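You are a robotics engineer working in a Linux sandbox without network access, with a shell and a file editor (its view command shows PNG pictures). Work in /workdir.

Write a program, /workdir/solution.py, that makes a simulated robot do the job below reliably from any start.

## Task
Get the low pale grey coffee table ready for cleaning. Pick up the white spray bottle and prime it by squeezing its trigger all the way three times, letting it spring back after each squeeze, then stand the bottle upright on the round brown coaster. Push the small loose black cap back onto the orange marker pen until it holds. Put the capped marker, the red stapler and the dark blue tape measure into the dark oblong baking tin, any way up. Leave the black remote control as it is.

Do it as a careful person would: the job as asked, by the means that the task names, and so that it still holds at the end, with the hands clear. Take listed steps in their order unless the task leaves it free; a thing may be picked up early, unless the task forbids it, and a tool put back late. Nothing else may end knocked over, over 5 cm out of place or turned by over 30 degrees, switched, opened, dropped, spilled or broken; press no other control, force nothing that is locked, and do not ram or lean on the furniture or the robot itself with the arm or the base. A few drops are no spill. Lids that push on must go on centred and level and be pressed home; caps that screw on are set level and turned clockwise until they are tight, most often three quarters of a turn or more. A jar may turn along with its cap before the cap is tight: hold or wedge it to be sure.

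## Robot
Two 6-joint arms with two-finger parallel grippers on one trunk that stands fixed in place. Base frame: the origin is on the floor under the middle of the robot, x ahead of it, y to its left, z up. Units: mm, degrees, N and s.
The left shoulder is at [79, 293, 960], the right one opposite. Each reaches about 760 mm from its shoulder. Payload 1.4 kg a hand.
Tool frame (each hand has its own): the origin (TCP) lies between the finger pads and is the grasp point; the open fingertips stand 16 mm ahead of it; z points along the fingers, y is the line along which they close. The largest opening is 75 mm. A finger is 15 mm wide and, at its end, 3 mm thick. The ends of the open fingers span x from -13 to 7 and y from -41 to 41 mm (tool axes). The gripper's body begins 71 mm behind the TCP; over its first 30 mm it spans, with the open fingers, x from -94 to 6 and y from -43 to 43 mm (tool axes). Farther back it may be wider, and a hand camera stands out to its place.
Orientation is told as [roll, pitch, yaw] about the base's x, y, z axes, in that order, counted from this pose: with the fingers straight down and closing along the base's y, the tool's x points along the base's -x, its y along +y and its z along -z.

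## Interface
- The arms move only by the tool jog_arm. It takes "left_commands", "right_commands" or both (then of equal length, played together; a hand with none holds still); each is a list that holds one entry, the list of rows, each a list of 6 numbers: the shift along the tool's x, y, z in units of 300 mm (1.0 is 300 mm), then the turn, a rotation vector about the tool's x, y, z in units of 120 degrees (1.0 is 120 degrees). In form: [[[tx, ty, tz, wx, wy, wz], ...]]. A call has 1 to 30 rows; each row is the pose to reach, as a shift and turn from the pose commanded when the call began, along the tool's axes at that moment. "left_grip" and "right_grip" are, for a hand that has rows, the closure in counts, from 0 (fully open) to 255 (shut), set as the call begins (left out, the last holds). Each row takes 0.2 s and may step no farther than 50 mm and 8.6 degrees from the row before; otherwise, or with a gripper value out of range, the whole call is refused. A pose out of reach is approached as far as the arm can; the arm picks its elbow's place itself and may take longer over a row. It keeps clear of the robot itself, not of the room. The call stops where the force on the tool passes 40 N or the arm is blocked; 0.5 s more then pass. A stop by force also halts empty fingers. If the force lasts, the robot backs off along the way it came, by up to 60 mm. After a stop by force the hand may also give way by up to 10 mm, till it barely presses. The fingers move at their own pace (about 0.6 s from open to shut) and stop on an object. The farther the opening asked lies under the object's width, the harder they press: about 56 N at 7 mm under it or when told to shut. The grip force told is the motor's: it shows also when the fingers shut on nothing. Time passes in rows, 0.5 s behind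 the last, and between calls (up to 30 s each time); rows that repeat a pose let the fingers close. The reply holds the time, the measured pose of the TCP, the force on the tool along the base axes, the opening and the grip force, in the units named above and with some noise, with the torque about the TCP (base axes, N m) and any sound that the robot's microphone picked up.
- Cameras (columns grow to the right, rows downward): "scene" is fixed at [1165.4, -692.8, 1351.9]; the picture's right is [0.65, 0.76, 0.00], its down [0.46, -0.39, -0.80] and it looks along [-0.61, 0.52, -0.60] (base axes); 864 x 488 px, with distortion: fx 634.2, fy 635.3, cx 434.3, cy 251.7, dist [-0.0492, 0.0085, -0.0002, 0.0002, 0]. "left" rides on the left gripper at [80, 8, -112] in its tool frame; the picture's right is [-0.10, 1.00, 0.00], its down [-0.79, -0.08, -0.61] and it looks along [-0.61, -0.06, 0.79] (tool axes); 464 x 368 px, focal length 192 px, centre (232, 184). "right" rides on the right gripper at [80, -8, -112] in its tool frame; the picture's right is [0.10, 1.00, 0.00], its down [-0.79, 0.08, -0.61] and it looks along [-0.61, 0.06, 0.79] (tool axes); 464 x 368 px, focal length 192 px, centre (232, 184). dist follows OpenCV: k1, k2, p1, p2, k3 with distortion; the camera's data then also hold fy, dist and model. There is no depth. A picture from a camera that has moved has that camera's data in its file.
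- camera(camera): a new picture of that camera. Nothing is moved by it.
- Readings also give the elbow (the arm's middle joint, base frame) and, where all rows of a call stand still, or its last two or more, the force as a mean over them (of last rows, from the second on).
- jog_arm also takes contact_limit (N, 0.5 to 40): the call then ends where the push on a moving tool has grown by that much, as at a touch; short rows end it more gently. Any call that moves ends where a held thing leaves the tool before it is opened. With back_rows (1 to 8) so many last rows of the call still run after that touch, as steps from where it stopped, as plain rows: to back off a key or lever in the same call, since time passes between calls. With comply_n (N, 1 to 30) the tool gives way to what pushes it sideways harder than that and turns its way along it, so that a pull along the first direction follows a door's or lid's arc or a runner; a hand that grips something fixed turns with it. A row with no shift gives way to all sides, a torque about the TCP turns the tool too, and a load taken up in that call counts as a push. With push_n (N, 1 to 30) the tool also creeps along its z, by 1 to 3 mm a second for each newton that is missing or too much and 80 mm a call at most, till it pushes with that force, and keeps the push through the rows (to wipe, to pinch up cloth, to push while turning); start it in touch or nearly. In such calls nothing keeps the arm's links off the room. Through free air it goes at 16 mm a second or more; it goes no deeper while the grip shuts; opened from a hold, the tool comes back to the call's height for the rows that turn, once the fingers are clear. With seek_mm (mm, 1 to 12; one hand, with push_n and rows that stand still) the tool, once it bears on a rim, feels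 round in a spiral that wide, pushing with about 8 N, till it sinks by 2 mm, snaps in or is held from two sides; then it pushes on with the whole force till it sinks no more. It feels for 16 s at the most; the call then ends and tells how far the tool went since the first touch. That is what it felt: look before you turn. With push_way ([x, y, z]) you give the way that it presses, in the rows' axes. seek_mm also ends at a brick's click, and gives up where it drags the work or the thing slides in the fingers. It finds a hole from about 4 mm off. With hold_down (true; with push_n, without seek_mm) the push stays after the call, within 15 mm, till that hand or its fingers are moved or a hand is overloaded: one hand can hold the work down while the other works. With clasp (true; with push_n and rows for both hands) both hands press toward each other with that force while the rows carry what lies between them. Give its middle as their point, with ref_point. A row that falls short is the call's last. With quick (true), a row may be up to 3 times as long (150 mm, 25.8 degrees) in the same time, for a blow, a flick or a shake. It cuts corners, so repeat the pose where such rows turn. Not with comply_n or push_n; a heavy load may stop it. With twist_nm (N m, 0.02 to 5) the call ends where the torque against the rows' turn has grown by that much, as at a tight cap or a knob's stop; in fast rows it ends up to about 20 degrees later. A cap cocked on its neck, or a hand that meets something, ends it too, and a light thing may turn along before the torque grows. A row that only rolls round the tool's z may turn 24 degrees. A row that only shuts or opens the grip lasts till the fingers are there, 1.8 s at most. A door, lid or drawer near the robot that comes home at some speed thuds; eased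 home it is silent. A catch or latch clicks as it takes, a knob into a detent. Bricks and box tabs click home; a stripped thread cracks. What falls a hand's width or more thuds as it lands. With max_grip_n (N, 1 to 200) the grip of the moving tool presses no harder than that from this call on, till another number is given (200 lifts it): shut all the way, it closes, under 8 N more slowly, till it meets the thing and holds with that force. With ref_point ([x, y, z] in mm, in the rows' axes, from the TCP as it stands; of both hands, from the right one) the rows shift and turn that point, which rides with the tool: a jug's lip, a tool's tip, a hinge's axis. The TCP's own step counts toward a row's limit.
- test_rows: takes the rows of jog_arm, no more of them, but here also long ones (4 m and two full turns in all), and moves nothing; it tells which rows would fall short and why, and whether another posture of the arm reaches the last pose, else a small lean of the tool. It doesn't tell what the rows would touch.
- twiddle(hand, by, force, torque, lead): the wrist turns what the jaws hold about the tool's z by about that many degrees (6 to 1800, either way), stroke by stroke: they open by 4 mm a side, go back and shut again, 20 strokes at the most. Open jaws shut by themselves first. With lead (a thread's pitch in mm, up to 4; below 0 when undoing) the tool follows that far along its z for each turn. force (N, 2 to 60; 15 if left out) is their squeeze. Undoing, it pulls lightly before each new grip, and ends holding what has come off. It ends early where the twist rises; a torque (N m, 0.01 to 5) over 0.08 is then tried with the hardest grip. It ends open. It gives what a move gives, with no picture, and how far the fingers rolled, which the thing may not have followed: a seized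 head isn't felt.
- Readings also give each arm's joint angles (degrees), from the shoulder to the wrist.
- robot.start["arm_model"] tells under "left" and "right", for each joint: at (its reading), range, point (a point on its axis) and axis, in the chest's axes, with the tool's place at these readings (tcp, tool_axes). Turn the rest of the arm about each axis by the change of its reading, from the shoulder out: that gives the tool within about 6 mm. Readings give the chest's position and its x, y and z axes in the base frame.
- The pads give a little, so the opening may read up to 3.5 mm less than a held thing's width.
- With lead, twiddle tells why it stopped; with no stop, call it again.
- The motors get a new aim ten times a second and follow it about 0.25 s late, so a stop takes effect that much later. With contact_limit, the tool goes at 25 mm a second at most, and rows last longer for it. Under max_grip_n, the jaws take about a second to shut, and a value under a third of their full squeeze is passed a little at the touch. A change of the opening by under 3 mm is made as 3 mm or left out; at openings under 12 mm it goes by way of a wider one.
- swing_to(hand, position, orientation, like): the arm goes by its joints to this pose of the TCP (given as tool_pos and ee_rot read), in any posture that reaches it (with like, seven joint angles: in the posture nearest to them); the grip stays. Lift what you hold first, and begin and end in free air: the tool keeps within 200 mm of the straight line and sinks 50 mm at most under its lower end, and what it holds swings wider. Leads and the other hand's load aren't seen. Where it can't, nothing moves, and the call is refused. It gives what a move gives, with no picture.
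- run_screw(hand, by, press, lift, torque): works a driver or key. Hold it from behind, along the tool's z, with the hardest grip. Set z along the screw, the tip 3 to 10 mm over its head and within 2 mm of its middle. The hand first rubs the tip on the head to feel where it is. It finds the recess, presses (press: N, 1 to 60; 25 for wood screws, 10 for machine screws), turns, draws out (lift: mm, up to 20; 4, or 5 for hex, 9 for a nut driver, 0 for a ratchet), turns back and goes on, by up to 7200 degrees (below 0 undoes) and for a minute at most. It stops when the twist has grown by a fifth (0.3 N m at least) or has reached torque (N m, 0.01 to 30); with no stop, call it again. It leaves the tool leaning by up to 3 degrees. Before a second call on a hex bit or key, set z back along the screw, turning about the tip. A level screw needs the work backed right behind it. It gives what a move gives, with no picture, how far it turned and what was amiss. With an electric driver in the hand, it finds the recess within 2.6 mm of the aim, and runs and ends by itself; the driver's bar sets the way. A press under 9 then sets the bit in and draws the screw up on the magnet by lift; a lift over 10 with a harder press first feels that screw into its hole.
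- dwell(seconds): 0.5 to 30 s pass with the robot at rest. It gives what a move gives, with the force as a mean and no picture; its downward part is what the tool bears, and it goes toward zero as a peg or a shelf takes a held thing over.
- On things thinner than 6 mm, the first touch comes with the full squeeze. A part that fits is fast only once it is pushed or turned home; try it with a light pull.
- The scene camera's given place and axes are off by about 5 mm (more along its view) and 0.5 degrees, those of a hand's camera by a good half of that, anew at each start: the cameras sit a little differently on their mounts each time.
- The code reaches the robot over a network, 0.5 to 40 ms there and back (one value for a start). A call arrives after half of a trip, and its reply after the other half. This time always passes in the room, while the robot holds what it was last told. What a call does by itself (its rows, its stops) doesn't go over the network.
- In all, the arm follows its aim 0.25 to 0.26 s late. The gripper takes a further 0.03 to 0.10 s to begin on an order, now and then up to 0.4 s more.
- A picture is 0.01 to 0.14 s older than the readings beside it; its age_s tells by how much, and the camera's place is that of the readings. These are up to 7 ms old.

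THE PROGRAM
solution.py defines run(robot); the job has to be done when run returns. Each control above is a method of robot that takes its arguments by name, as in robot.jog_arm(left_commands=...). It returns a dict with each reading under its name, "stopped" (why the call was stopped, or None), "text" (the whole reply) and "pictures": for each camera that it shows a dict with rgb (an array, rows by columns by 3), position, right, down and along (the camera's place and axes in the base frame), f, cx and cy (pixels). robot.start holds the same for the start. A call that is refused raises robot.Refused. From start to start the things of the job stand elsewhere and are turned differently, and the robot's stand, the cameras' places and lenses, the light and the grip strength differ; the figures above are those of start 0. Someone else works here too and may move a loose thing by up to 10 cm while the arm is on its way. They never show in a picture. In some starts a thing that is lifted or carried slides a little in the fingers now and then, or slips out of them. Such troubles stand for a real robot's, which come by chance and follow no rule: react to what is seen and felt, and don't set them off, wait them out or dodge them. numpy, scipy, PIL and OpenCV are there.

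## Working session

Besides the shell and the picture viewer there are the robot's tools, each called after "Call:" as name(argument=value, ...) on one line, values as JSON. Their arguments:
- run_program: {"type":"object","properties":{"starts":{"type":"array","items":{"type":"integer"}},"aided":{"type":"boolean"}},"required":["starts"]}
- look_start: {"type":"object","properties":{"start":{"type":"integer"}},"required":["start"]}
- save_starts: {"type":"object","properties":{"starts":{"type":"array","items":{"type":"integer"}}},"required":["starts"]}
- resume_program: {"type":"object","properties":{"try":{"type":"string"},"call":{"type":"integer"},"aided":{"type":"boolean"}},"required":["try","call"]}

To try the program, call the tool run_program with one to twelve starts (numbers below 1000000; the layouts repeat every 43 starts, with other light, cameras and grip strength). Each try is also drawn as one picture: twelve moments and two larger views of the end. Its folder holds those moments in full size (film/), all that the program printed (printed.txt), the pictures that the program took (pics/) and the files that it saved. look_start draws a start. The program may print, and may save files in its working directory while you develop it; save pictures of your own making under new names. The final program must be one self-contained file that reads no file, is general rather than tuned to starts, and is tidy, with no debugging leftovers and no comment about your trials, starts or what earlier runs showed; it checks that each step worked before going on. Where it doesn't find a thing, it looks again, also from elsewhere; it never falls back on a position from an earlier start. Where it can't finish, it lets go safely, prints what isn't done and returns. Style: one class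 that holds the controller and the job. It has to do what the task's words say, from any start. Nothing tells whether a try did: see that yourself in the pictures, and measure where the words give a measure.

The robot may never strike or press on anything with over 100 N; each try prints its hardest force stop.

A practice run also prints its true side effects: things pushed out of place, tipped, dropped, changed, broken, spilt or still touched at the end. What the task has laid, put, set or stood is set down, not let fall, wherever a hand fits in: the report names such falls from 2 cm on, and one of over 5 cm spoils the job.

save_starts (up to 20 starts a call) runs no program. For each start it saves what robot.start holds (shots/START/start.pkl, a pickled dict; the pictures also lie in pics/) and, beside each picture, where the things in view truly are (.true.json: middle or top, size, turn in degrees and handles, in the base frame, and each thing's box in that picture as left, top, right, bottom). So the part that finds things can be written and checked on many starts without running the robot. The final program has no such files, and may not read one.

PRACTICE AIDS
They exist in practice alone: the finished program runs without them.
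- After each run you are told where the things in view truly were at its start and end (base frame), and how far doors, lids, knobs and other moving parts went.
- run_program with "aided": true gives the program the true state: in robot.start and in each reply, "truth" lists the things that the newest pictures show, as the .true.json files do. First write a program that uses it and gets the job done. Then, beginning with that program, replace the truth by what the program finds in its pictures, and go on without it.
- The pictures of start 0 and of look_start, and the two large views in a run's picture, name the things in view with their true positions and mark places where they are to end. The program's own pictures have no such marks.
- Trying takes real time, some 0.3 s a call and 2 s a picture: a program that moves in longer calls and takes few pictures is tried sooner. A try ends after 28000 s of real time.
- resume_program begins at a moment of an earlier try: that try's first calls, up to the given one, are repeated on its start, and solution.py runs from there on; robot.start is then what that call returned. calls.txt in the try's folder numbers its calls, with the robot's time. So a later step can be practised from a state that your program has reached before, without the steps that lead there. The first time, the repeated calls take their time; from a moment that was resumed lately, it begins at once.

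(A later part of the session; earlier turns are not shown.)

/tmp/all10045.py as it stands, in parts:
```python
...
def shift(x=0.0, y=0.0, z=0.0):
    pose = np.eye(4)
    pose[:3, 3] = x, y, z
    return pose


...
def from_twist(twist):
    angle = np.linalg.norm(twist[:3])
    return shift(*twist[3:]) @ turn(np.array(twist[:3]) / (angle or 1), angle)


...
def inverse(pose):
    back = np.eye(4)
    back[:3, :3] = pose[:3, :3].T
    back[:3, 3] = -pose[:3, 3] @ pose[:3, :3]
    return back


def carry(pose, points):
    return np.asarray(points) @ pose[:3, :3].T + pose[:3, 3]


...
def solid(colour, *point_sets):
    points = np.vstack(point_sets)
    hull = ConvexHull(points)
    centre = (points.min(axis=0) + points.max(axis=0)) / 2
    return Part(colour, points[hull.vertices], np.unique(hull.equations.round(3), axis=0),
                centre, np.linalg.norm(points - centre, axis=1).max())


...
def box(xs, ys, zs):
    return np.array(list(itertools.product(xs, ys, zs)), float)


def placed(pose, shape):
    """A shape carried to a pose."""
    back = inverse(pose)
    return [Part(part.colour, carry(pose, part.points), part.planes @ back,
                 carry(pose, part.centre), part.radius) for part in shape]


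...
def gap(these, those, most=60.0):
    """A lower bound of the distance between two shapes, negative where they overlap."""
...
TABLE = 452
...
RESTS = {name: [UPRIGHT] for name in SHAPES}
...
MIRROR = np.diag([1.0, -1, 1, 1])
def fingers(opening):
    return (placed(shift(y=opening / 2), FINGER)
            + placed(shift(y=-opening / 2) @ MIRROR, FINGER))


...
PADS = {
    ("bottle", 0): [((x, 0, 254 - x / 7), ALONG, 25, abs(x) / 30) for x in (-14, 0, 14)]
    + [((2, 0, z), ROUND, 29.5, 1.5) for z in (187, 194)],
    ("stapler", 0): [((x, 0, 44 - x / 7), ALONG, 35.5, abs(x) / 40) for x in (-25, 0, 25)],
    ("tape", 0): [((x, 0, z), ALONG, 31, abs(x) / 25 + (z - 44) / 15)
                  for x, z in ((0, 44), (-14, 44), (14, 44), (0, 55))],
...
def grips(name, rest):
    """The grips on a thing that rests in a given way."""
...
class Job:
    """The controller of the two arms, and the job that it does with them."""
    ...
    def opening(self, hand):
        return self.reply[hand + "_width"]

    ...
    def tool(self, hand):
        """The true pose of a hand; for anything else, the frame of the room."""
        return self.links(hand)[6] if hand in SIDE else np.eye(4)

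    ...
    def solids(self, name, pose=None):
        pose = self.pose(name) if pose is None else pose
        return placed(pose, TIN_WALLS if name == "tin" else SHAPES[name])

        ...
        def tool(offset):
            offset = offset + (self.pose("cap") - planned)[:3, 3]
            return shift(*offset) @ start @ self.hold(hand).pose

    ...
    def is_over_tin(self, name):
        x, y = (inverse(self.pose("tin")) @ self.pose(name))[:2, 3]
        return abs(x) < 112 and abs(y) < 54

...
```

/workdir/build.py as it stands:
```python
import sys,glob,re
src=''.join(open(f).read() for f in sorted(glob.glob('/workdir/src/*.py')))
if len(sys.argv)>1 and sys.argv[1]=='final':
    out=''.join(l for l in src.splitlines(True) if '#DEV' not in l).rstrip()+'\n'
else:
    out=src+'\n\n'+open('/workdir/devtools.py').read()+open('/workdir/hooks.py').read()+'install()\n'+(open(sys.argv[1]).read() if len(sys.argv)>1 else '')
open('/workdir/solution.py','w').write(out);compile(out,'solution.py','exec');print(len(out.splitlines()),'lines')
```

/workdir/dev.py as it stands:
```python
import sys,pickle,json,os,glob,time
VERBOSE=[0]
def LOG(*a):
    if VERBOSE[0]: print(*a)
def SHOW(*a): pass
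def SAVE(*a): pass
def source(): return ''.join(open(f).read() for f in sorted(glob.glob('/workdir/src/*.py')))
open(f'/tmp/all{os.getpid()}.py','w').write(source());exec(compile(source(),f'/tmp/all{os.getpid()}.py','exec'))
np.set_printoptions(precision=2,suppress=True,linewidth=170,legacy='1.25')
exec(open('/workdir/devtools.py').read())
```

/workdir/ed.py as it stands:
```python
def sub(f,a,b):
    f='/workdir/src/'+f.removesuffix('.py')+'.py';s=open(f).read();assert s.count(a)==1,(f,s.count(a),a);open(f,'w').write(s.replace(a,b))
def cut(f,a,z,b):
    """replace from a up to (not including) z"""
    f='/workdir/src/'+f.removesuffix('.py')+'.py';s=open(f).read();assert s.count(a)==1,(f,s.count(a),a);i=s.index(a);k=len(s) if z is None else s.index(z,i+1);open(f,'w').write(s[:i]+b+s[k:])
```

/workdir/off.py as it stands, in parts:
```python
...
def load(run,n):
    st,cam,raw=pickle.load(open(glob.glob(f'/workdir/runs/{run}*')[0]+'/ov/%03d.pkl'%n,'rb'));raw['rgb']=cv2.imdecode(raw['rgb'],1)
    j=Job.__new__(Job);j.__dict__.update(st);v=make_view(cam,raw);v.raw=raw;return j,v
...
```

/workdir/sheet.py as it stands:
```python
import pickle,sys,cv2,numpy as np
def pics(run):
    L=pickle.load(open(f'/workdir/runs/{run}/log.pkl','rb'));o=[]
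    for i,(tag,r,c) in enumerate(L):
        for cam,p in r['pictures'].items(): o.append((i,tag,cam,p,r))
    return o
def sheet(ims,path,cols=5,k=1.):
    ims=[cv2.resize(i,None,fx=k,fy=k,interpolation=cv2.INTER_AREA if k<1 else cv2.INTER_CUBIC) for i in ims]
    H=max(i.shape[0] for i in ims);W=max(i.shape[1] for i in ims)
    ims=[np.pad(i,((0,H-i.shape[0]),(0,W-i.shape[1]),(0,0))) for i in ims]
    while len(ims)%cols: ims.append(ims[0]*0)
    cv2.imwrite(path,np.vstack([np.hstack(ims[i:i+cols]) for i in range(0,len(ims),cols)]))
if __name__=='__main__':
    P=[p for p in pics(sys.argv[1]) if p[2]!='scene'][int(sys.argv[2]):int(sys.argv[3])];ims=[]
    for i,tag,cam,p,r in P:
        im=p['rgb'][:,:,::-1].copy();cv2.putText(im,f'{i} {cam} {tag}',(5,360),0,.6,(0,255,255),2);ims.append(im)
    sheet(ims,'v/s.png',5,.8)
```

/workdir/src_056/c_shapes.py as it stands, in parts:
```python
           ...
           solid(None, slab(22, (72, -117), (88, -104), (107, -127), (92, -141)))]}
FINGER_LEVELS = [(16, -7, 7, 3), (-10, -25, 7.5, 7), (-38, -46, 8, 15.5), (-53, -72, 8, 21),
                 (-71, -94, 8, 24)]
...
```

View /workdir/v/o.jpg

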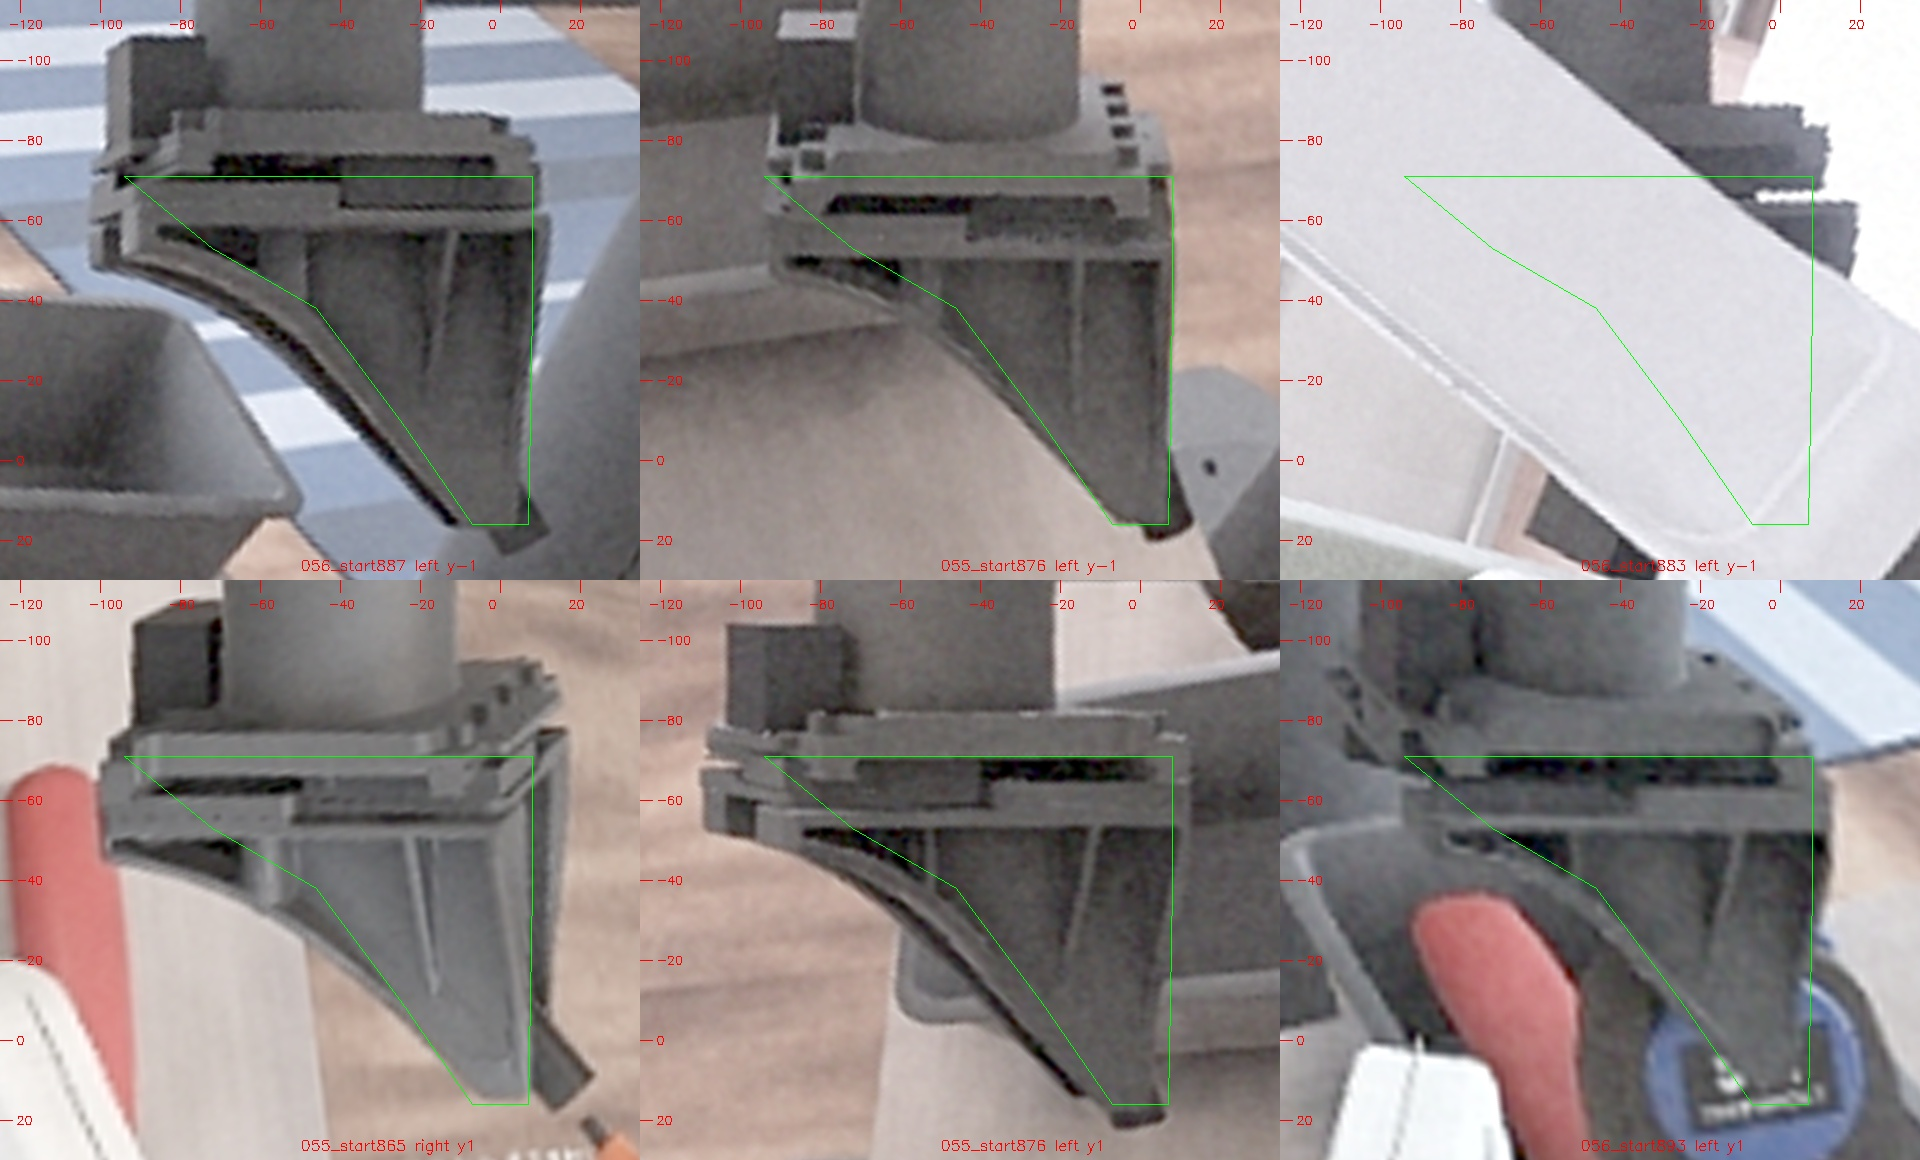

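```bash
cd /workdir && grep -h " take " runs/056_start883/log.txt | cut -c1-200; cat > t_spur3.py <<'E'
from off import *
import re
R=[]
for f in sorted(glob.glob('runs/0[345]*/log.txt')):
    L=open(f).read()
    for m in re.finditer(r' take (\w+) (\w+) off \[([^\]]*)\] grip \[([^\]]*)\]\n.*?width ([\d.]+) ([\d.]+)',L):
        n=m[1]
        if n=='bottle': continue
        off=from_twist(np.array(m[3].split(),float));g=from_twist(np.array(m[4].split(),float))
        P=RESTS[n][0]@g;A=P@inverse(off)
        tilt=np.degrees(np.arcsin(P[2,0]))
        sp=lambda T:min(carry(T,np.array([-94,y,-50.]))[2] for y in(-40,40))-TABLE
        tip=lambda T:min(carry(T,np.array([x,0,16.]))[2] for x in(-7,7))-TABLE
        R.append((sp(P),sp(A),tip(P),tip(A),tilt,n,f.split('/')[1],float(m[5])-float(m[6])))
R.sort()
print(len(R))
for r in R:
    if r[0]<9 or abs(r[7]+1)>5: print(np.round(r[:5],1),r[5:7],round(r[7],1))
E
timeout 200 python t_spur3.py
```

```text
  77.2 take bottle left off [ 0.21 -0.02 -0.09  0.44  0.14  0.21] grip [-142.    0.  111.   14.    0.  252.]
 173.2 take pen right off [-0.25  0.01  0.1  -0.33  0.18  0.43] grip [  0.  90.   0. -11.   0. -35.]
 194.6 take cap left off [-0.1   0.47 -0.21  3.97 -1.85  0.75] grip [100. 100. -43.   0.   0.  10.]
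 296.4 take stapler right off [ 0.13 -0.07 -0.2   0.51  0.32 -1.  ] grip [  -0. -170.   -0.    0.    0.   44.]
 333.8 take tape left off [-0.11  0.13 -0.17  0.53  2.34  0.39] grip [  0. 180.   0.   0.   0.  44.]
583
[-6.1 -7.3 34.  32.6  0. ] ('tape', '045_start69') 0.2
[-5.9 -7.2 34.  32.5 -0.1] ('tape', '046_start69') 0.2
[84.1 85.1  1.8  3.  -9.9] ('pen', '056_start886') -13.6
[116.1 116.   46.3  46.6 -18.3] ('tape', '044_start69') -21.0
[116.1 117.5  46.3  48.  -18.3] ('tape', '044_start69') -21.3
[125.2 124.7  46.4  46.  -26.4] ('tape', '044_start69') -21.3
[131.5 130.7  45.9  45.2 -34.4] ('tape', '044_start69') -20.7
[135.7 136.1  46.5  46.4 -40.5] ('tape', '044_start69') -20.7
[136.8 139.3  46.2  48.6 -45.4] ('tape', '044_start69') -20.5
[137.7 137.7  46.8  46.9 -48.5] ('tape', '044_start69') -20.5
[142.  140.5  27.2  25.9 -39. ] ('tape', '044_start69') -21.5
[142.  141.   27.2  26.2 -39. ] ('tape', '044_start69') -21.8
```

```bash
cd /workdir && cat > t_spur4.py <<'E'
from off import *
import re,os
LV=[(16,-8,7,3),(-10,-30,7.5,7),(-38,-60,8,15.5),(-50,-94,8,21),(-66,-94,8,24)]
RG=[box((b,f),(0,t),(z,)) for z,b,f,t in LV]
F2=[solid(None,*RG[i:i+2]) for i in range(3)]+[solid(None,*RG[3:])]
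def f2(o): return placed(shift(y=o/2),F2)+placed(shift(y=-o/2)@MIRROR,F2)
R=[]
for f in sorted(glob.glob('runs/0[45]*/log.txt')):
    L=open(f).read();run=f.split('/')[1]
    for m in re.finditer(r' lay (marker|stapler|tape) (\w+) off \[([^\]]*)\]\n(.*?) PIC (\d+) (\w+)',L,re.S):
        if m[6]!=m[2] or 'TROUBLE' in m[4]: print('skip',run,m[1],m[3]);continue
        p=f'runs/{run}/ov/%03d.pkl'%int(m[5])
        if not os.path.exists(p): continue
        st,cam,raw=pickle.load(open(p,'rb'));j=Job.__new__(Job);j.__dict__.update(st)
        try:
            if not j.is_over_tin(m[1]): continue
        except KeyError: continue
        off=from_twist(np.array(m[3].split(),float));A=j.tool(m[2])@shift(z=75);P=A@inverse(off);o=j.opening(m[2])-14
        W=j.solids('tin')
        R.append((gap(placed(P,f2(o)),W),gap(placed(P,fingers(o)),W),gap(placed(A,f2(o)),W),A[2,3]-P[2,3],m[1],run))
R.sort();print(len(R))
for r in R:
    if r[0]<5 or r[3]>5: print(np.round(r[:4],1),r[4:])
print(np.percentile([r[3] for r in R],[5,25,50,75,95]))
E
timeout 400 python t_spur4.py
```

```text
skip 046_start69 tape  -1.45   3.32   0.28  -3.02  -1.5  -24.43
skip 056_start888 tape  -1.47   1.     0.83  -3.81  -4.46 -19.39
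156
[-1.9 13.1 -2.7 -0.9] ('marker', '050_start74')
[-1.   6.8 -0.7  2.5] ('tape', '050_start74')
[-0.3  7.2  1.5  3.7] ('tape', '051_start862')
[ 3.2 10.6  9.4 10.2] ('tape', '055_start879')
[ 4.4  7.1  2.6 -1. ] ('stapler', '056_start883')
[ 4.5 10.6  7.4  5.2] ('tape', '051_start865')
[ 4.5 14.7  4.5  2.5] ('marker', '050_start81')
[ 4.8 13.8  4.5  0.1] ('marker', '055_start880')
[ 5.5  5.3 14.4  5.8] ('tape', '049_start118')
[ 5.9 11.   9.3  7. ] ('tape', '055_start881')
[ 6.8  6.8 11.1  5.2] ('tape', '049_start75')
[ 6.9  6.9 13.6  8.6] ('tape', '049_start161')
[ 8.6 13.3 12.2  7.4] ('tape', '050_start83')
[ 8.6 14.4 10.  12.8] ('tape', '056_start888')
[ 8.9  8.7 14.5  7.7] ('tape', '050_start204')
[ 9.8 10.  15.4 10.3] ('stapler', '056_start893')
[ 9.9  9.9 13.5  6.9] ('stapler', '055_start877')
[10.  13.  15.   6.6] ('tape', '051_start869')
[10.5 10.5 10.9  6.4] ('tape', '051_start870')
[10.7 10.7 11.8  5.4] ('tape', '056_start887')
[11.   9.6 14.3  6.7] ('stapler', '055_start879')
[12.3 12.4 11.2  5.1] ('tape', '051_start867')
[12.4 12.5 15.8  8.3] ('stapler', '050_start76')
[12.6 13.1 14.5 18.5] ('stapler', '049_start118')
[12.7 12.7 16.3  6.3] ('stapler', '055_start882')
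[13.2 13.2 11.5  5.9] ('tape', '056_start885')
[13.3 13.1 13.7  7.5] ('stapler', '050_start81')
[16.4 16.4 15.4  8.1] ('stapler', '051_start871')
[19.7 19.7 18.1  7.7] ('stapler', '050_start83')
[-1.98  0.25  2.08  4.04  7.68]
```

```bash
cd /workdir && cat > t_gc.py <<'E'
from off import *
print({k:len(grips(*k)) for k in PADS})
E
timeout 250 python t_gc.py; python - <<'E'
from ed import *
sub('c_shapes','(-38, -46, 8, 15.5), (-53, -72, 8, 21),','(-38, -57, 8, 15.5), (-50, -94, 8, 21),')
E
python build.py; timeout 250 python t_gc.py; cat t_job.py; tail -5 dry2.txt
```

```text
{('bottle', 0): 604, ('stapler', 0): 1348, ('tape', 0): 978, ('pen', 0): 796, ('marker', 0): 400, ('cap', 0): 2568, ('cap', 1): 60, ('bottle', 1): 39, ('stapler', 1): 50, ('tape', 1): 213, ('bottle', 2): 39, ('stapler', 2): 50, ('tape', 2): 213}
2631 lines
{('bottle', 0): 590, ('stapler', 0): 1340, ('tape', 0): 978, ('pen', 0): 796, ('marker', 0): 398, ('cap', 0): 2568, ('cap', 1): 60, ('bottle', 1): 38, ('stapler', 1): 50, ('tape', 1): 210, ('bottle', 2): 38, ('stapler', 2): 50, ('tape', 2): 210}
from off import *
import sys,multiprocessing,io,contextlib
spy();G=Job.route.__closure__[0].cell_contents.__globals__
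def one(a):
    n,seed=a;L=[];G['LOG']=globals()['LOG']=lambda *a:L.append(a);sys.modules['off'].LOG=G['LOG'];G['CHECK']=lambda *a:0;G['traceback']=__import__('traceback')
    j=world(n);r=np.random.default_rng(seed*100+n)
    j.error[j.slot['trunk']]=r.normal(0,[.3,.4,1.5,7,7,3])+[0,-1.2,0,0,0,-5]
    for h in SIDE: j.error[j.slot[h,'offset']]=r.normal(0,[1.8,.7,1,2.3,1.6,2.8]);j.arms[h].command=tool_at(h,parked(h));j.arms[h].adrift=False
    j.robot=d=Dry(j);d.w=50;j.reply=dict(j.reply,text='',stopped=None)
    j.look=lambda c:set(j.things);j.check_load=lambda h:0;j.sight_tip=lambda c:True;y0=j.pose('pen')[1,3];fl=n in(3,13,32);j.field=ConvexHull([*(j.pose(k)[:2,3] for k in j.things),*box((360 if fl else j.pose('pen')[0,3]-130,560),(max(y0-230,-310),310),(0,))[:,:2]]).equations;j.survey=lambda:0
    take,sg=j.take,j.set_grip
    def take2(name,hand,grip): d.w=grip.width;take(name,hand,grip);d.w=50
    def sg2(hand,o,*a): sg(hand,o if o else d.w)
    j.take,j.set_grip=take2,sg2
    def ph(a,b): j.line(b,j.in_line(0,j.tool(b)));return True
    j.press_home=ph
    if PRE: PRE(j,r)
    t=time.time()
    with contextlib.redirect_stdout(io.StringIO()) as o: j.run()
    tk=' '.join(l[1][:3]+l[2][0].upper() for l in L if l[0]=='take');tr=list(dict.fromkeys(str(l[1])+'@'+'>'.join(f for f,_ in l[2][-4:]) for l in L if l[0]=='TROUBLE'))
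    np_=[l for l in L if l[0]=='NOPATH'][:1]
    return f"{n:2d} {time.time()-t:3.0f}s {tk} {'' if 'is done' in o.getvalue() else o.getvalue().splitlines()[-1][:90]} {tr[:3] or ''} {np_ or ''}"
PRE=None
if __name__=='__main__':
    os.chdir('/tmp');seed=int(sys.argv[1]);ns=list(map(int,sys.argv[2:])) or range(30)
    with multiprocessing.Pool(2) as p:
        for s in p.imap(one,[(n,seed) for n in ns]): print(s,flush=True)
24 25  18s botR penR capL staR tapL   
24 26  16s botR penR penL capR marR staR tapR   
24 27  14s botL penR capL staR tapL   
24 28  15s botR penR penL capR marR staR tapR   
24 29  15s botL penR capL staR tapL   
```

```bash
cd /workdir && ls shots | tr '\n' ' '; timeout 560 python t_job.py 24 2>&1 | cut -c1-220 | tee dry3.txt; grep "^24" dry2.txt | cut -c1-150 | awk '{$3="";print}' | cut -c4- > /tmp/a.txt; awk '{$2="";print}' dry3.txt > /tmp/b.txt; diff /tmp/a.txt /tmp/b.txt | head -40
```

```text
0 1 10 11 12 13 14 15 16 17 18 19 2 20 21 22 23 24 25 26 27 28 29 3 30 31 32 33 34 35 36 37 38 39 4 40 41 43 44 45 47 49 5 52 53 54 55 56 6 7 8 9  0  42s botL penR capL staR tapL   
 1  33s botL penR capL staR tapL   
 2  38s botL penR capL marL staR staL tapL   
 3  57s botL penL penR capL staL staR tapR   
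 4  35s botL botR penR capL marL staR tapL   
 5  29s botL penR penL capR staR tapL   
 6  34s botL penR capL marL staR staL tapL   
 7  28s botL penR capL marL staR tapL   
 8  95s botL botL penR capL penL capR staR tapL  ['no place to cap the pen@cap_pen>face_off>plan_mating'] [('NOPATH', array([ -1.,   0.,  -0., -35.]), array([-0.34, -0.  , -0.94,  9.5 ]), 1063)]
 9  29s botL penL capR staR staL tapL   
10  27s botL penR capL marL staR tapL   
11  32s botR penR penL capR marL staR tapL   
12  22s botL penR capL marR staR tapL   
13  34s botL capL capL penL capR marR staL tapR   
14  23s botR penR penL capR staR tapR   
15  31s botL penR capL marL staR tapL   
16  23s botL penR capL staR tapL   
17  88s botR penR penR penR penR penR penR penR penR penR capR penR capL staR tapL  ['no good way to hold the pen@cap_pen>fetch_pen_and_cap>ready'] 
18  31s botL penR capL marL staR staL tapL   
19  35s botR penR capL staR tapL   
20  27s botR penR penL capR marR staR tapR   
21  27s botL penR capL marL staR tapL   
22  23s botL penR capL marL staR tapL   
23 102s botL botR penR capL marL staR tapL   
24  37s botR penR penL capR marL staR tapL   
25  29s botR penR capL staR tapL   
26  38s botR penR penL capR marR staR tapR   
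27  21s botL penR capL staR tapL   
2,6c2,6
< 1  botL penR capL marL staR tapL
< 2  botL penL capR staR staL tapL
< 3  botL capL penL capR marR staL staR tapR
< 4  botL penR capL marL staR tapL
< 5  botL penR penL capR marL staR tapL
---
> 1  botL penR capL staR tapL
> 2  botL penR capL marL staR staL tapL
> 3  botL penL penR capL staL staR tapR
> 4  botL botR penR capL marL staR tapL
> 5  botL penR penL capR staR tapL
9c9
< 8  botL botL penL capR staR tapL
---
> 8  botL botL penR capL penL capR staR tapL ['no place to cap the pen@cap_pen>face_off>plan_mating'] [('NOPATH', array([ -1., 0., -0., -35.]), array([-0.34, -0. , -0.94, 9.5 ]), 1063)]
11,18c11,18
< 10  botR penR capL staR tapL
< 11  botL penR penL capR marL staR tapL
< 12  botL penL penL capR staR tapL
< 13  botL penR penR capL marR staL staR tapR
< 14  botL botR penR penL capR marR staR tapR
< 15  botL penR capL marL staR staL tapL
< 16  botL penR capL marL staR tapL
< 17  botL botR penR penR penR penR penR penR penR penR penR penR penR penR penR penR penR penR penR penR penR penR penR penR penR penR penR penR
---
> 10  botL penR capL marL staR tapL
> 11  botR penR penL capR marL staR tapL
> 12  botL penR capL marR staR tapL
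> 13  botL capL capL penL capR marR staL tapR
> 14  botR penR penL capR staR tapR
> 15  botL penR capL marL staR tapL
> 16  botL penR capL staR tapL
> 17  botR penR penR penR penR penR penR penR penR penR capR penR capL staR tapL ['no good way to hold the pen@cap_pen>fetch_pen_and_cap>ready']
21,25c21,25
< 20  botR penR penL capR staR tapR
< 21  botL penL capR staR tapL
< 22  botL penR capL staR tapL
< 23  botR penR capL staR tapL
< 24  botR penR penL capR staR tapL
```

```bash
cd /workdir && timeout 560 python t_job.py 24 $(seq 28 41) 2>&1 | cut -c1-220; python build.py
```

```text
28  51s botR penR penL capR marR staR tapR   
29  43s botL penR capL marL staL tapL   
30  46s botR penR capL marL staR staL tapL   
31  19s botL penL capR staL tapL   
32  53s botR penL penR capL marR staL staR tapR   
33  26s botR penR capL staR tapL   
34  25s botR penR penL capR staR tapL   
35  25s botR penR capL staR tapL   
36  38s botL botR penR capL staR tapL   
37  31s botL penR capL marL staR tapL   
38  20s botL penR capL staR tapL   
39  30s botL penR penL capR staR tapL   
40  18s botR penR capL staR tapL   
41  28s botR penR capL marL staR tapL   
2631 lines
```

Call:
run_program(starts=[895,896,897,898,899,900,901,903,904,905,906,929])

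```text
start 895: the program ran to its end; ended at 348 s after 303 calls; force stops 0; side effects: none; picture: runs/058_start895/film.png
truly, at the start (base frame, mm): spray bottle middle [543.0, 90.0, 587.0], turned -111.0 degrees; spray bottle trigger middle [556.0, 125.0, 677.0], turned to -0.0 degrees (shut 0.0, open 20.0); coaster middle [663.0, 17.0, 455.0], turned -10.0 degrees; marker pen middle [437.0, -67.0, 459.0], turned 107.0 degrees; loaf tin middle [326.0, 148.0, 487.0], turned 77.0 degrees; stapler middle [446.0, -295.0, 468.0], turned 175.0 degrees; tape measure middle [500.0, 226.0, 485.0], turned -81.0 degrees; marker cap middle [320.0, -16.0, 467.0], turned 0.0 degrees; stapler arm middle [445.0, -295.0, 493.0], turned to -0.0 degrees (shut 0.0, open 9.0); coffee table middle [505.0, 234.0, 225.0], turned 0.0 degrees
truly, at the end (base frame, mm): spray bottle middle [669.0, 20.0, 593.0], turned -162.0 degrees; spray bottle trigger middle [704.0, 31.0, 683.0], turned to -0.0 degrees (shut 0.0, open 20.0); coaster middle [663.0, 17.0, 455.0], turned -10.0 degrees; marker pen middle [301.0, 124.0, 463.0], turned 166.0 degrees; loaf tin middle [326.0, 148.0, 487.0], turned 77.0 degrees; stapler middle [332.0, 121.0, 472.0], turned -104.0 degrees; tape measure middle [353.0, 218.0, 489.0], turned -13.0 degrees
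truly, parts that move: spray bottle trigger turns from 0 (shut) to 20 (open) degrees: -0 at the start, -0 to 20 on the way, -0 at the end; stapler arm turns from 0 (shut) to 9 (open) degrees: -0 at the start, -0 to -0 on the way, -0 at the end
The job is done.

start 896: the program ran to its end; ended at 383 s after 314 calls; force stops 0; side effects: none; picture: runs/058_start896/film.png
truly, at the start (base frame, mm): spray bottle middle [678.0, 100.0, 587.0], turned 72.0 degrees; spray bottle trigger middle [667.0, 65.0, 677.0], turned to -0.0 degrees (shut 0.0, open 20.0); coaster middle [677.0, -112.0, 455.0], turned 177.0 degrees; marker pen middle [456.0, -151.0, 459.0], turned 108.0 degrees; loaf tin middle [399.0, 20.0, 487.0], turned 0.0 degrees; stapler middle [519.0, -392.0, 468.0], turned 119.0 degrees; tape measure middle [522.0, 132.0, 485.0], turned 146.0 degrees; marker cap middle [339.0, -100.0, 467.0], turned 0.0 degrees; stapler arm middle [518.0, -391.0, 493.0], turned to -0.0 degrees (shut 0.0, open 9.0); coffee table middle [524.0, 150.0, 225.0], turned 0.0 degrees; remote control middle [714.0, -300.0, 461.0], turned 60.0 degrees
truly, at the end (base frame, mm): spray bottle middle [676.0, -109.0, 593.0], turned 4.0 degrees; spray bottle trigger middle [640.0, -111.0, 683.0], turned to -0.0 degrees (shut 0.0, open 20.0); coaster middle [677.0, -112.0, 455.0], turned 177.0 degrees; marker pen middle [367.0, 35.0, 463.0], turned -90.0 degrees; loaf tin middle [400.0, 20.0, 487.0], turned 0.0 degrees; stapler middle [376.0, 7.0, 472.0], turned -180.0 degrees; tape measure middle [478.0, 17.0, 489.0], turned 91.0 degrees
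truly, parts that move: spray bottle trigger turns from 0 (shut) to 20 (open) degrees: -0 at the start, -0 to 20 on the way, -0 at the end; stapler arm turns from 0 (shut) to 9 (open) degrees: -0 at the start, -0 to -0 on the way, -0 at the end
The job is done.

start 897: the program ran to its end; ended at 332 s after 280 calls; force stops 0; side effects: none; picture: runs/058_start897/film.png
truly, at the start (base frame, mm): spray bottle middle [626.0, 196.0, 587.0], turned -8.0 degrees; spray bottle trigger middle [589.0, 202.0, 677.0], turned to -0.0 degrees (shut 0.0, open 20.0); coaster middle [612.0, -50.0, 455.0], turned -118.0 degrees; marker pen middle [387.0, -69.0, 459.0], turned 107.0 degrees; loaf tin middle [361.0, 115.0, 487.0], turned -178.0 degrees; stapler middle [276.0, -272.0, 468.0], turned 164.0 degrees; tape measure middle [248.0, 266.0, 485.0], turned 122.0 degrees; coffee table middle [455.0, 232.0, 225.0], turned 0.0 degrees; marker cap middle [270.0, -18.0, 467.0], turned 0.0 degrees; stapler arm middle [275.0, -272.0, 493.0], turned to -0.0 degrees (shut 0.0, open 9.0); remote control middle [645.0, -218.0, 461.0], turned 60.0 degrees
truly, at the end (base frame, mm): spray bottle middle [616.0, -62.0, 593.0], turned -43.0 degrees; spray bottle trigger middle [589.0, -37.0, 683.0], turned to -0.0 degrees (shut 0.0, open 20.0); coaster middle [612.0, -50.0, 455.0], turned -118.0 degrees; marker pen middle [329.0, 135.0, 463.0], turned 92.0 degrees; loaf tin middle [361.0, 115.0, 487.0], turned -178.0 degrees; stapler middle [336.0, 106.0, 472.0], turned -178.0 degrees; tape measure middle [442.0, 112.0, 489.0], turned 92.0 degrees
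truly, parts that move: spray bottle trigger turns from 0 (shut) to 20 (open) degrees: -0 at the start, -0 to 20 on the way, -0 at the end; stapler arm turns from 0 (shut) to 9 (open) degrees: -0 at the start, -0 to -0 on the way, -0 at the end
The job is done.

start 898: the program ran to its end; ended at 325 s after 291 calls; force stops 0; side effects: none; picture: runs/058_start898/film.png
truly, at the start (base frame, mm): spray bottle middle [631.0, 115.0, 587.0], turned 7.0 degrees; spray bottle trigger middle [594.0, 110.0, 677.0], turned to -0.0 degrees (shut 0.0, open 20.0); coaster middle [642.0, -25.0, 455.0], turned -131.0 degrees; marker pen middle [437.0, -21.0, 459.0], turned 108.0 degrees; loaf tin middle [401.0, 142.0, 487.0], turned -178.0 degrees; stapler middle [465.0, -279.0, 468.0], turned -67.0 degrees; tape measure middle [485.0, 282.0, 485.0], turned -173.0 degrees; stapler arm middle [466.0, -280.0, 493.0], turned to -0.0 degrees (shut 0.0, open 9.0); coffee table middle [505.0, 280.0, 225.0], turned 0.0 degrees; marker cap middle [320.0, 30.0, 467.0], turned 0.0 degrees; remote control middle [695.0, -170.0, 461.0], turned 60.0 degrees
truly, at the end (base frame, mm): spray bottle middle [646.0, -22.0, 593.0], turned -43.0 degrees; spray bottle trigger middle [619.0, 3.0, 683.0], turned to -0.0 degrees (shut 0.0, open 20.0); coaster middle [642.0, -25.0, 455.0], turned -131.0 degrees; marker pen middle [390.0, 155.0, 463.0], turned -87.0 degrees; loaf tin middle [401.0, 142.0, 487.0], turned -178.0 degrees; stapler middle [375.0, 126.0, 472.0], turned 5.0 degrees; tape measure middle [481.0, 140.0, 489.0], turned 92.0 degrees
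truly, parts that move: spray bottle trigger turns from 0 (shut) to 20 (open) degrees: -0 at the start, -0 to 20 on the way, -0 at the end; stapler arm turns from 0 (shut) to 9 (open) degrees: -0 at the start, -0 to -0 on the way, -0 at the end
The job is done.

start 899: the program ran to its end; ended at 423 s after 383 calls; force stops 0; side effects: none; picture: runs/058_start899/film.png
truly, at the start (base frame, mm): spray bottle middle [611.0, 169.0, 587.0], turned 0.0 degrees; spray bottle trigger middle [574.0, 169.0, 677.0], turned to -0.0 degrees (shut 0.0, open 20.0); coaster middle [687.0, 26.0, 455.0], turned 30.0 degrees; marker pen middle [597.0, -111.0, 459.0], turned 152.0 degrees; loaf tin middle [348.0, -16.0, 487.0], turned -161.0 degrees; stapler middle [518.0, -262.0, 468.0], turned 39.0 degrees; tape measure middle [285.0, 206.0, 485.0], turned 124.0 degrees; coffee table middle [433.0, 150.0, 225.0], turned 45.0 degrees; marker cap middle [479.0, -158.0, 467.0], turned 45.0 degrees; stapler arm middle [519.0, -262.0, 493.0], turned to -0.0 degrees (shut 0.0, open 9.0)
truly, at the end (base frame, mm): spray bottle middle [686.0, 34.0, 593.0], turned 10.0 degrees; spray bottle trigger middle [650.0, 28.0, 683.0], turned to -0.0 degrees (shut 0.0, open 20.0); coaster middle [687.0, 26.0, 455.0], turned 30.0 degrees; marker pen middle [338.0, 4.0, 463.0], turned -69.0 degrees; loaf tin middle [361.0, -9.0, 487.0], turned -161.0 degrees; stapler middle [338.0, -29.0, 472.0], turned 19.0 degrees; tape measure middle [442.0, 9.0, 489.0], turned 109.0 degrees
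truly, parts that move: spray bottle trigger turns from 0 (shut) to 20 (open) degrees: -0 at the start, -0 to 20 on the way, -0 at the end; stapler arm turns from 0 (shut) to 9 (open) degrees: -0 at the start, -0 to -0 on the way, -0 at the end
Mishaps: the stapler slipped from the fingers
The job is done.

start 900: the program ran to its end; ended at 321 s after 273 calls; force stops 0; side effects: none; picture: runs/058_start900/film.png
truly, at the start (base frame, mm): spray bottle middle [592.0, 131.0, 587.0], turned 64.0 degrees; spray bottle trigger middle [576.0, 98.0, 677.0], turned to -0.0 degrees (shut 0.0, open 20.0); coaster middle [554.0, -10.0, 455.0], turned 103.0 degrees; marker pen middle [437.0, -171.0, 459.0], turned 107.0 degrees; loaf tin middle [309.0, 27.0, 487.0], turned 174.0 degrees; stapler middle [269.0, -288.0, 468.0], turned 2.0 degrees; tape measure middle [460.0, 221.0, 485.0], turned -81.0 degrees; marker cap middle [320.0, -120.0, 467.0], turned 0.0 degrees; stapler arm middle [270.0, -288.0, 493.0], turned to -0.0 degrees (shut 0.0, open 9.0)
truly, at the end (base frame, mm): spray bottle middle [556.0, -8.0, 593.0], turned 2.0 degrees; coaster middle [554.0, -10.0, 455.0], turned 103.0 degrees; marker pen middle [284.0, 45.0, 463.0], turned 85.0 degrees; loaf tin middle [309.0, 27.0, 487.0], turned 174.0 degrees; stapler middle [286.0, 14.0, 472.0], turned -6.0 degrees; tape measure middle [390.0, 9.0, 489.0], turned -95.0 degrees
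truly, parts that move: spray bottle trigger turns from 0 (shut) to 20 (open) degrees: -0 at the start, -0 to 20 on the way, -0 at the end; stapler arm turns from 0 (shut) to 9 (open) degrees: -0 at the start, -0 to -0 on the way, -0 at the end
The job is done.

start 901: the program ran to its end; ended at 526 s after 446 calls; force stops 0; side effects: none; picture: runs/058_start901/film.png
truly, at the start (base frame, mm): spray bottle middle [597.0, 18.0, 587.0], turned 64.0 degrees; spray bottle trigger middle [581.0, -15.0, 677.0], turned to -0.0 degrees (shut 0.0, open 20.0); coaster middle [560.0, -127.0, 455.0], turned -179.0 degrees; marker pen middle [412.0, -101.0, 459.0], turned 107.0 degrees; loaf tin middle [303.0, 111.0, 487.0], turned -1.0 degrees; stapler middle [296.0, -253.0, 468.0], turned 44.0 degrees; tape measure middle [405.0, 275.0, 485.0], turned 2.0 degrees; stapler arm middle [297.0, -252.0, 493.0], turned to -0.0 degrees (shut 0.0, open 9.0); marker cap middle [295.0, -50.0, 467.0], turned 0.0 degrees; coffee table middle [480.0, 200.0, 225.0], turned 0.0 degrees
truly, at the end (base frame, mm): spray bottle middle [562.0, -127.0, 593.0], turned -6.0 degrees; spray bottle trigger middle [526.0, -123.0, 683.0], turned to -0.0 degrees (shut 0.0, open 20.0); coaster middle [560.0, -127.0, 455.0], turned -179.0 degrees; marker pen middle [323.0, 125.0, 463.0], turned 86.0 degrees; loaf tin middle [303.0, 111.0, 487.0], turned -1.0 degrees; stapler middle [325.0, 96.0, 472.0], turned -1.0 degrees; tape measure middle [226.0, 107.0, 489.0], turned -91.0 degrees
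truly, parts that move: spray bottle trigger turns from 0 (shut) to 20 (open) degrees: -0 at the start, -0 to 20 on the way, -0 at the end; stapler arm turns from 0 (shut) to 9 (open) degrees: -0 at the start, -0 to -0 on the way, -0 at the end
Mishaps: no place to cap the pen; the arm can't follow its path
The job is done.

start 903: the program ran to its end; ended at 352 s after 298 calls; force stops 0; side effects: none; picture: runs/058_start903/film.png
truly, at the start (base frame, mm): spray bottle middle [669.0, 140.0, 587.0], turned -7.0 degrees; spray bottle trigger middle [632.0, 145.0, 677.0], turned to -0.0 degrees (shut 0.0, open 20.0); coaster middle [640.0, 18.0, 455.0], turned -101.0 degrees; marker pen middle [437.0, -119.0, 459.0], turned 107.0 degrees; loaf tin middle [430.0, 41.0, 487.0], turned 0.0 degrees; stapler middle [357.0, -350.0, 468.0], turned 6.0 degrees; tape measure middle [286.0, 206.0, 485.0], turned -143.0 degrees; marker cap middle [320.0, -68.0, 467.0], turned 0.0 degrees; coffee table middle [505.0, 182.0, 225.0], turned 0.0 degrees; stapler arm middle [358.0, -350.0, 493.0], turned to -0.0 degrees (shut 0.0, open 9.0)
truly, at the end (base frame, mm): spray bottle middle [643.0, 19.0, 593.0], turned -3.0 degrees; spray bottle trigger middle [606.0, 21.0, 683.0], turned to -0.0 degrees (shut 0.0, open 20.0); coaster middle [640.0, 18.0, 455.0], turned -101.0 degrees; marker pen middle [399.0, 59.0, 463.0], turned -89.0 degrees; loaf tin middle [430.0, 40.0, 487.0], turned 1.0 degrees; stapler middle [405.0, 22.0, 472.0], turned 1.0 degrees; tape measure middle [511.0, 36.0, 489.0], turned 92.0 degrees
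truly, parts that move: spray bottle trigger turns from 0 (shut) to 20 (open) degrees: -0 at the start, -0 to 20 on the way, -0 at the end; stapler arm turns from 0 (shut) to 9 (open) degrees: -0 at the start, -0 to -0 on the way, -0 at the end
The job is done.

start 904: the program ran to its end; ended at 603 s after 547 calls; force stops 0; side effects: none; picture: runs/058_start904/film.png
truly, at the start (base frame, mm): spray bottle middle [663.0, 106.0, 587.0], turned 90.0 degrees; spray bottle trigger middle [663.0, 70.0, 677.0], turned to -0.0 degrees (shut 0.0, open 20.0); coaster middle [625.0, -50.0, 455.0], turned 42.0 degrees; marker pen middle [435.0, -101.0, 459.0], turned 107.0 degrees; loaf tin middle [379.0, 117.0, 487.0], turned 179.0 degrees; stapler middle [281.0, -224.0, 468.0], turned -130.0 degrees; tape measure middle [367.0, 331.0, 485.0], turned -54.0 degrees; stapler arm middle [280.0, -225.0, 493.0], turned to -0.0 degrees (shut 0.0, open 9.0); marker cap middle [318.0, -50.0, 467.0], turned 0.0 degrees; coffee table middle [503.0, 200.0, 225.0], turned 0.0 degrees; remote control middle [693.0, -250.0, 461.0], turned 60.0 degrees
truly, at the end (base frame, mm): spray bottle middle [627.0, -52.0, 593.0], turned 124.0 degrees; spray bottle trigger middle [648.0, -83.0, 683.0], turned to -0.0 degrees (shut 0.0, open 20.0); coaster middle [625.0, -50.0, 455.0], turned 42.0 degrees; marker pen middle [362.0, 86.0, 463.0], turned 88.0 degrees; loaf tin middle [379.0, 117.0, 487.0], turned 179.0 degrees; stapler middle [352.0, 139.0, 472.0], turned 178.0 degrees; tape measure middle [458.0, 111.0, 489.0], turned -90.0 degrees
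truly, parts that move: spray bottle trigger turns from 0 (shut) to 20 (open) degrees: -0 at the start, -0 to 20 on the way, -0 at the end; stapler arm turns from 0 (shut) to 9 (open) degrees: -0 at the start, -0 to 0.2 on the way, -0 at the end
Mishaps: the cap doesn't hold
The job is done.

start 905: the program ran to its end; ended at 362 s after 315 calls; force stops 0; side effects: none; picture: runs/058_start905/film.png
truly, at the start (base frame, mm): spray bottle middle [596.0, 307.0, 587.0], turned -153.0 degrees; spray bottle trigger middle [629.0, 324.0, 677.0], turned to -0.0 degrees (shut 0.0, open 20.0); coaster middle [579.0, 104.0, 455.0], turned 100.0 degrees; marker pen middle [387.0, 43.0, 459.0], turned 107.0 degrees; loaf tin middle [368.0, 201.0, 487.0], turned 176.0 degrees; stapler middle [414.0, -63.0, 468.0], turned -145.0 degrees; tape measure middle [434.0, 334.0, 485.0], turned 52.0 degrees; stapler arm middle [413.0, -64.0, 493.0], turned to -0.0 degrees (shut 0.0, open 9.0); marker cap middle [270.0, 94.0, 467.0], turned 0.0 degrees; coffee table middle [455.0, 344.0, 225.0], turned 0.0 degrees; remote control middle [645.0, -106.0, 461.0], turned 60.0 degrees
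truly, at the end (base frame, mm): spray bottle middle [582.0, 103.0, 593.0], turned 162.0 degrees; spray bottle trigger middle [617.0, 92.0, 683.0], turned to -0.0 degrees (shut 0.0, open 20.0); coaster middle [579.0, 104.0, 455.0], turned 100.0 degrees; marker pen middle [338.0, 174.0, 463.0], turned 86.0 degrees; loaf tin middle [368.0, 201.0, 487.0], turned 176.0 degrees; stapler middle [347.0, 210.0, 472.0], turned 177.0 degrees; tape measure middle [447.0, 196.0, 489.0], turned 86.0 degrees; coffee table middle [455.0, 344.0, 225.0], turned 0.0 degrees; stapler arm middle [346.0, 211.0, 497.0], turned to -0.0 degrees (shut 0.0, open 9.0)
truly, parts that move: spray bottle trigger turns from 0 (shut) to 20 (open) degrees: -0 at the start, -0 to 20 on the way, -0 at the end; stapler arm turns from 0 (shut) to 9 (open) degrees: -0 at the start, -0 to -0 on the way, -0 at the end
The job is done.

start 906: the program ran to its end; ended at 621 s after 472 calls; force stops 0; side effects: none; picture: runs/058_start906/film.png
truly, at the start (base frame, mm): spray bottle middle [262.0, -67.0, 587.0], turned 24.0 degrees; spray bottle trigger middle [228.0, -82.0, 677.0], turned to -0.0 degrees (shut 0.0, open 20.0); coaster middle [315.0, 50.0, 455.0], turned -173.0 degrees; marker pen middle [479.0, 101.0, 459.0], turned -73.0 degrees; loaf tin middle [526.0, -116.0, 487.0], turned -84.0 degrees; stapler middle [647.0, 227.0, 468.0], turned -102.0 degrees; tape measure middle [403.0, -305.0, 485.0], turned 81.0 degrees; remote control middle [221.0, 250.0, 461.0], turned -120.0 degrees; coffee table middle [411.0, -200.0, 225.0], turned 180.0 degrees; stapler arm middle [647.0, 225.0, 493.0], turned to -0.0 degrees (shut 0.0, open 9.0); marker cap middle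 [596.0, 50.0, 467.0], turned 180.0 degrees
truly, at the end (base frame, mm): spray bottle middle [315.0, 49.0, 593.0], turned 0.0 degrees; spray bottle trigger middle [278.0, 49.0, 683.0], turned to -0.0 degrees (shut 0.0, open 20.0); coaster middle [315.0, 50.0, 455.0], turned -173.0 degrees; marker pen middle [553.0, -131.0, 463.0], turned -177.0 degrees; loaf tin middle [526.0, -116.0, 487.0], turned -84.0 degrees; stapler middle [519.0, -138.0, 472.0], turned -81.0 degrees; tape measure middle [528.0, -33.0, 489.0], turned 7.0 degrees
truly, parts that move: spray bottle trigger turns from 0 (shut) to 20 (open) degrees: -0 at the start, -0 to 20 on the way, -0 at the end; stapler arm turns from 0 (shut) to 9 (open) degrees: -0 at the start, -0 to 0.7 on the way, -0 at the end
The job is done.

start 929: the program ran to its end; ended at 525 s after 463 calls; force stops 0; side effects: none; picture: runs/058_start929/film.png
truly, at the start (base frame, mm): spray bottle middle [668.0, -209.0, 587.0], turned 1.0 degrees; spray bottle trigger middle [631.0, -210.0, 677.0], turned to -0.0 degrees (shut 0.0, open 20.0); coaster middle [658.0, -325.0, 455.0], turned 164.0 degrees; marker pen middle [437.0, -338.0, 459.0], turned 107.0 degrees; loaf tin middle [409.0, -138.0, 487.0], turned 5.0 degrees; stapler middle [266.0, -496.0, 468.0], turned 175.0 degrees; tape measure middle [327.0, 41.0, 485.0], turned 115.0 degrees; marker cap middle [320.0, -287.0, 467.0], turned 0.0 degrees; stapler arm middle [265.0, -496.0, 493.0], turned to -0.0 degrees (shut 0.0, open 9.0); coffee table middle [505.0, -37.0, 225.0], turned 0.0 degrees
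truly, at the end (base frame, mm): spray bottle middle [660.0, -323.0, 593.0], turned 5.0 degrees; spray bottle trigger middle [623.0, -326.0, 683.0], turned to -0.0 degrees (shut 0.0, open 20.0); coaster middle [658.0, -325.0, 455.0], turned 164.0 degrees; marker pen middle [432.0, -119.0, 463.0], turned 96.0 degrees; loaf tin middle [409.0, -138.0, 487.0], turned 5.0 degrees; stapler middle [440.0, -151.0, 472.0], turned -175.0 degrees; tape measure middle [331.0, -146.0, 489.0], turned 95.0 degrees
truly, parts that move: spray bottle trigger turns from 0 (shut) to 20 (open) degrees: -0 at the start, -0 to 20 on the way, -0 at the end; stapler arm turns from 0 (shut) to 9 (open) degrees: -0 at the start, -0 to 0.3 on the way, -0 at the end
Mishaps: the arm can't follow its path; the pen was not where it had been
The job is done.
```

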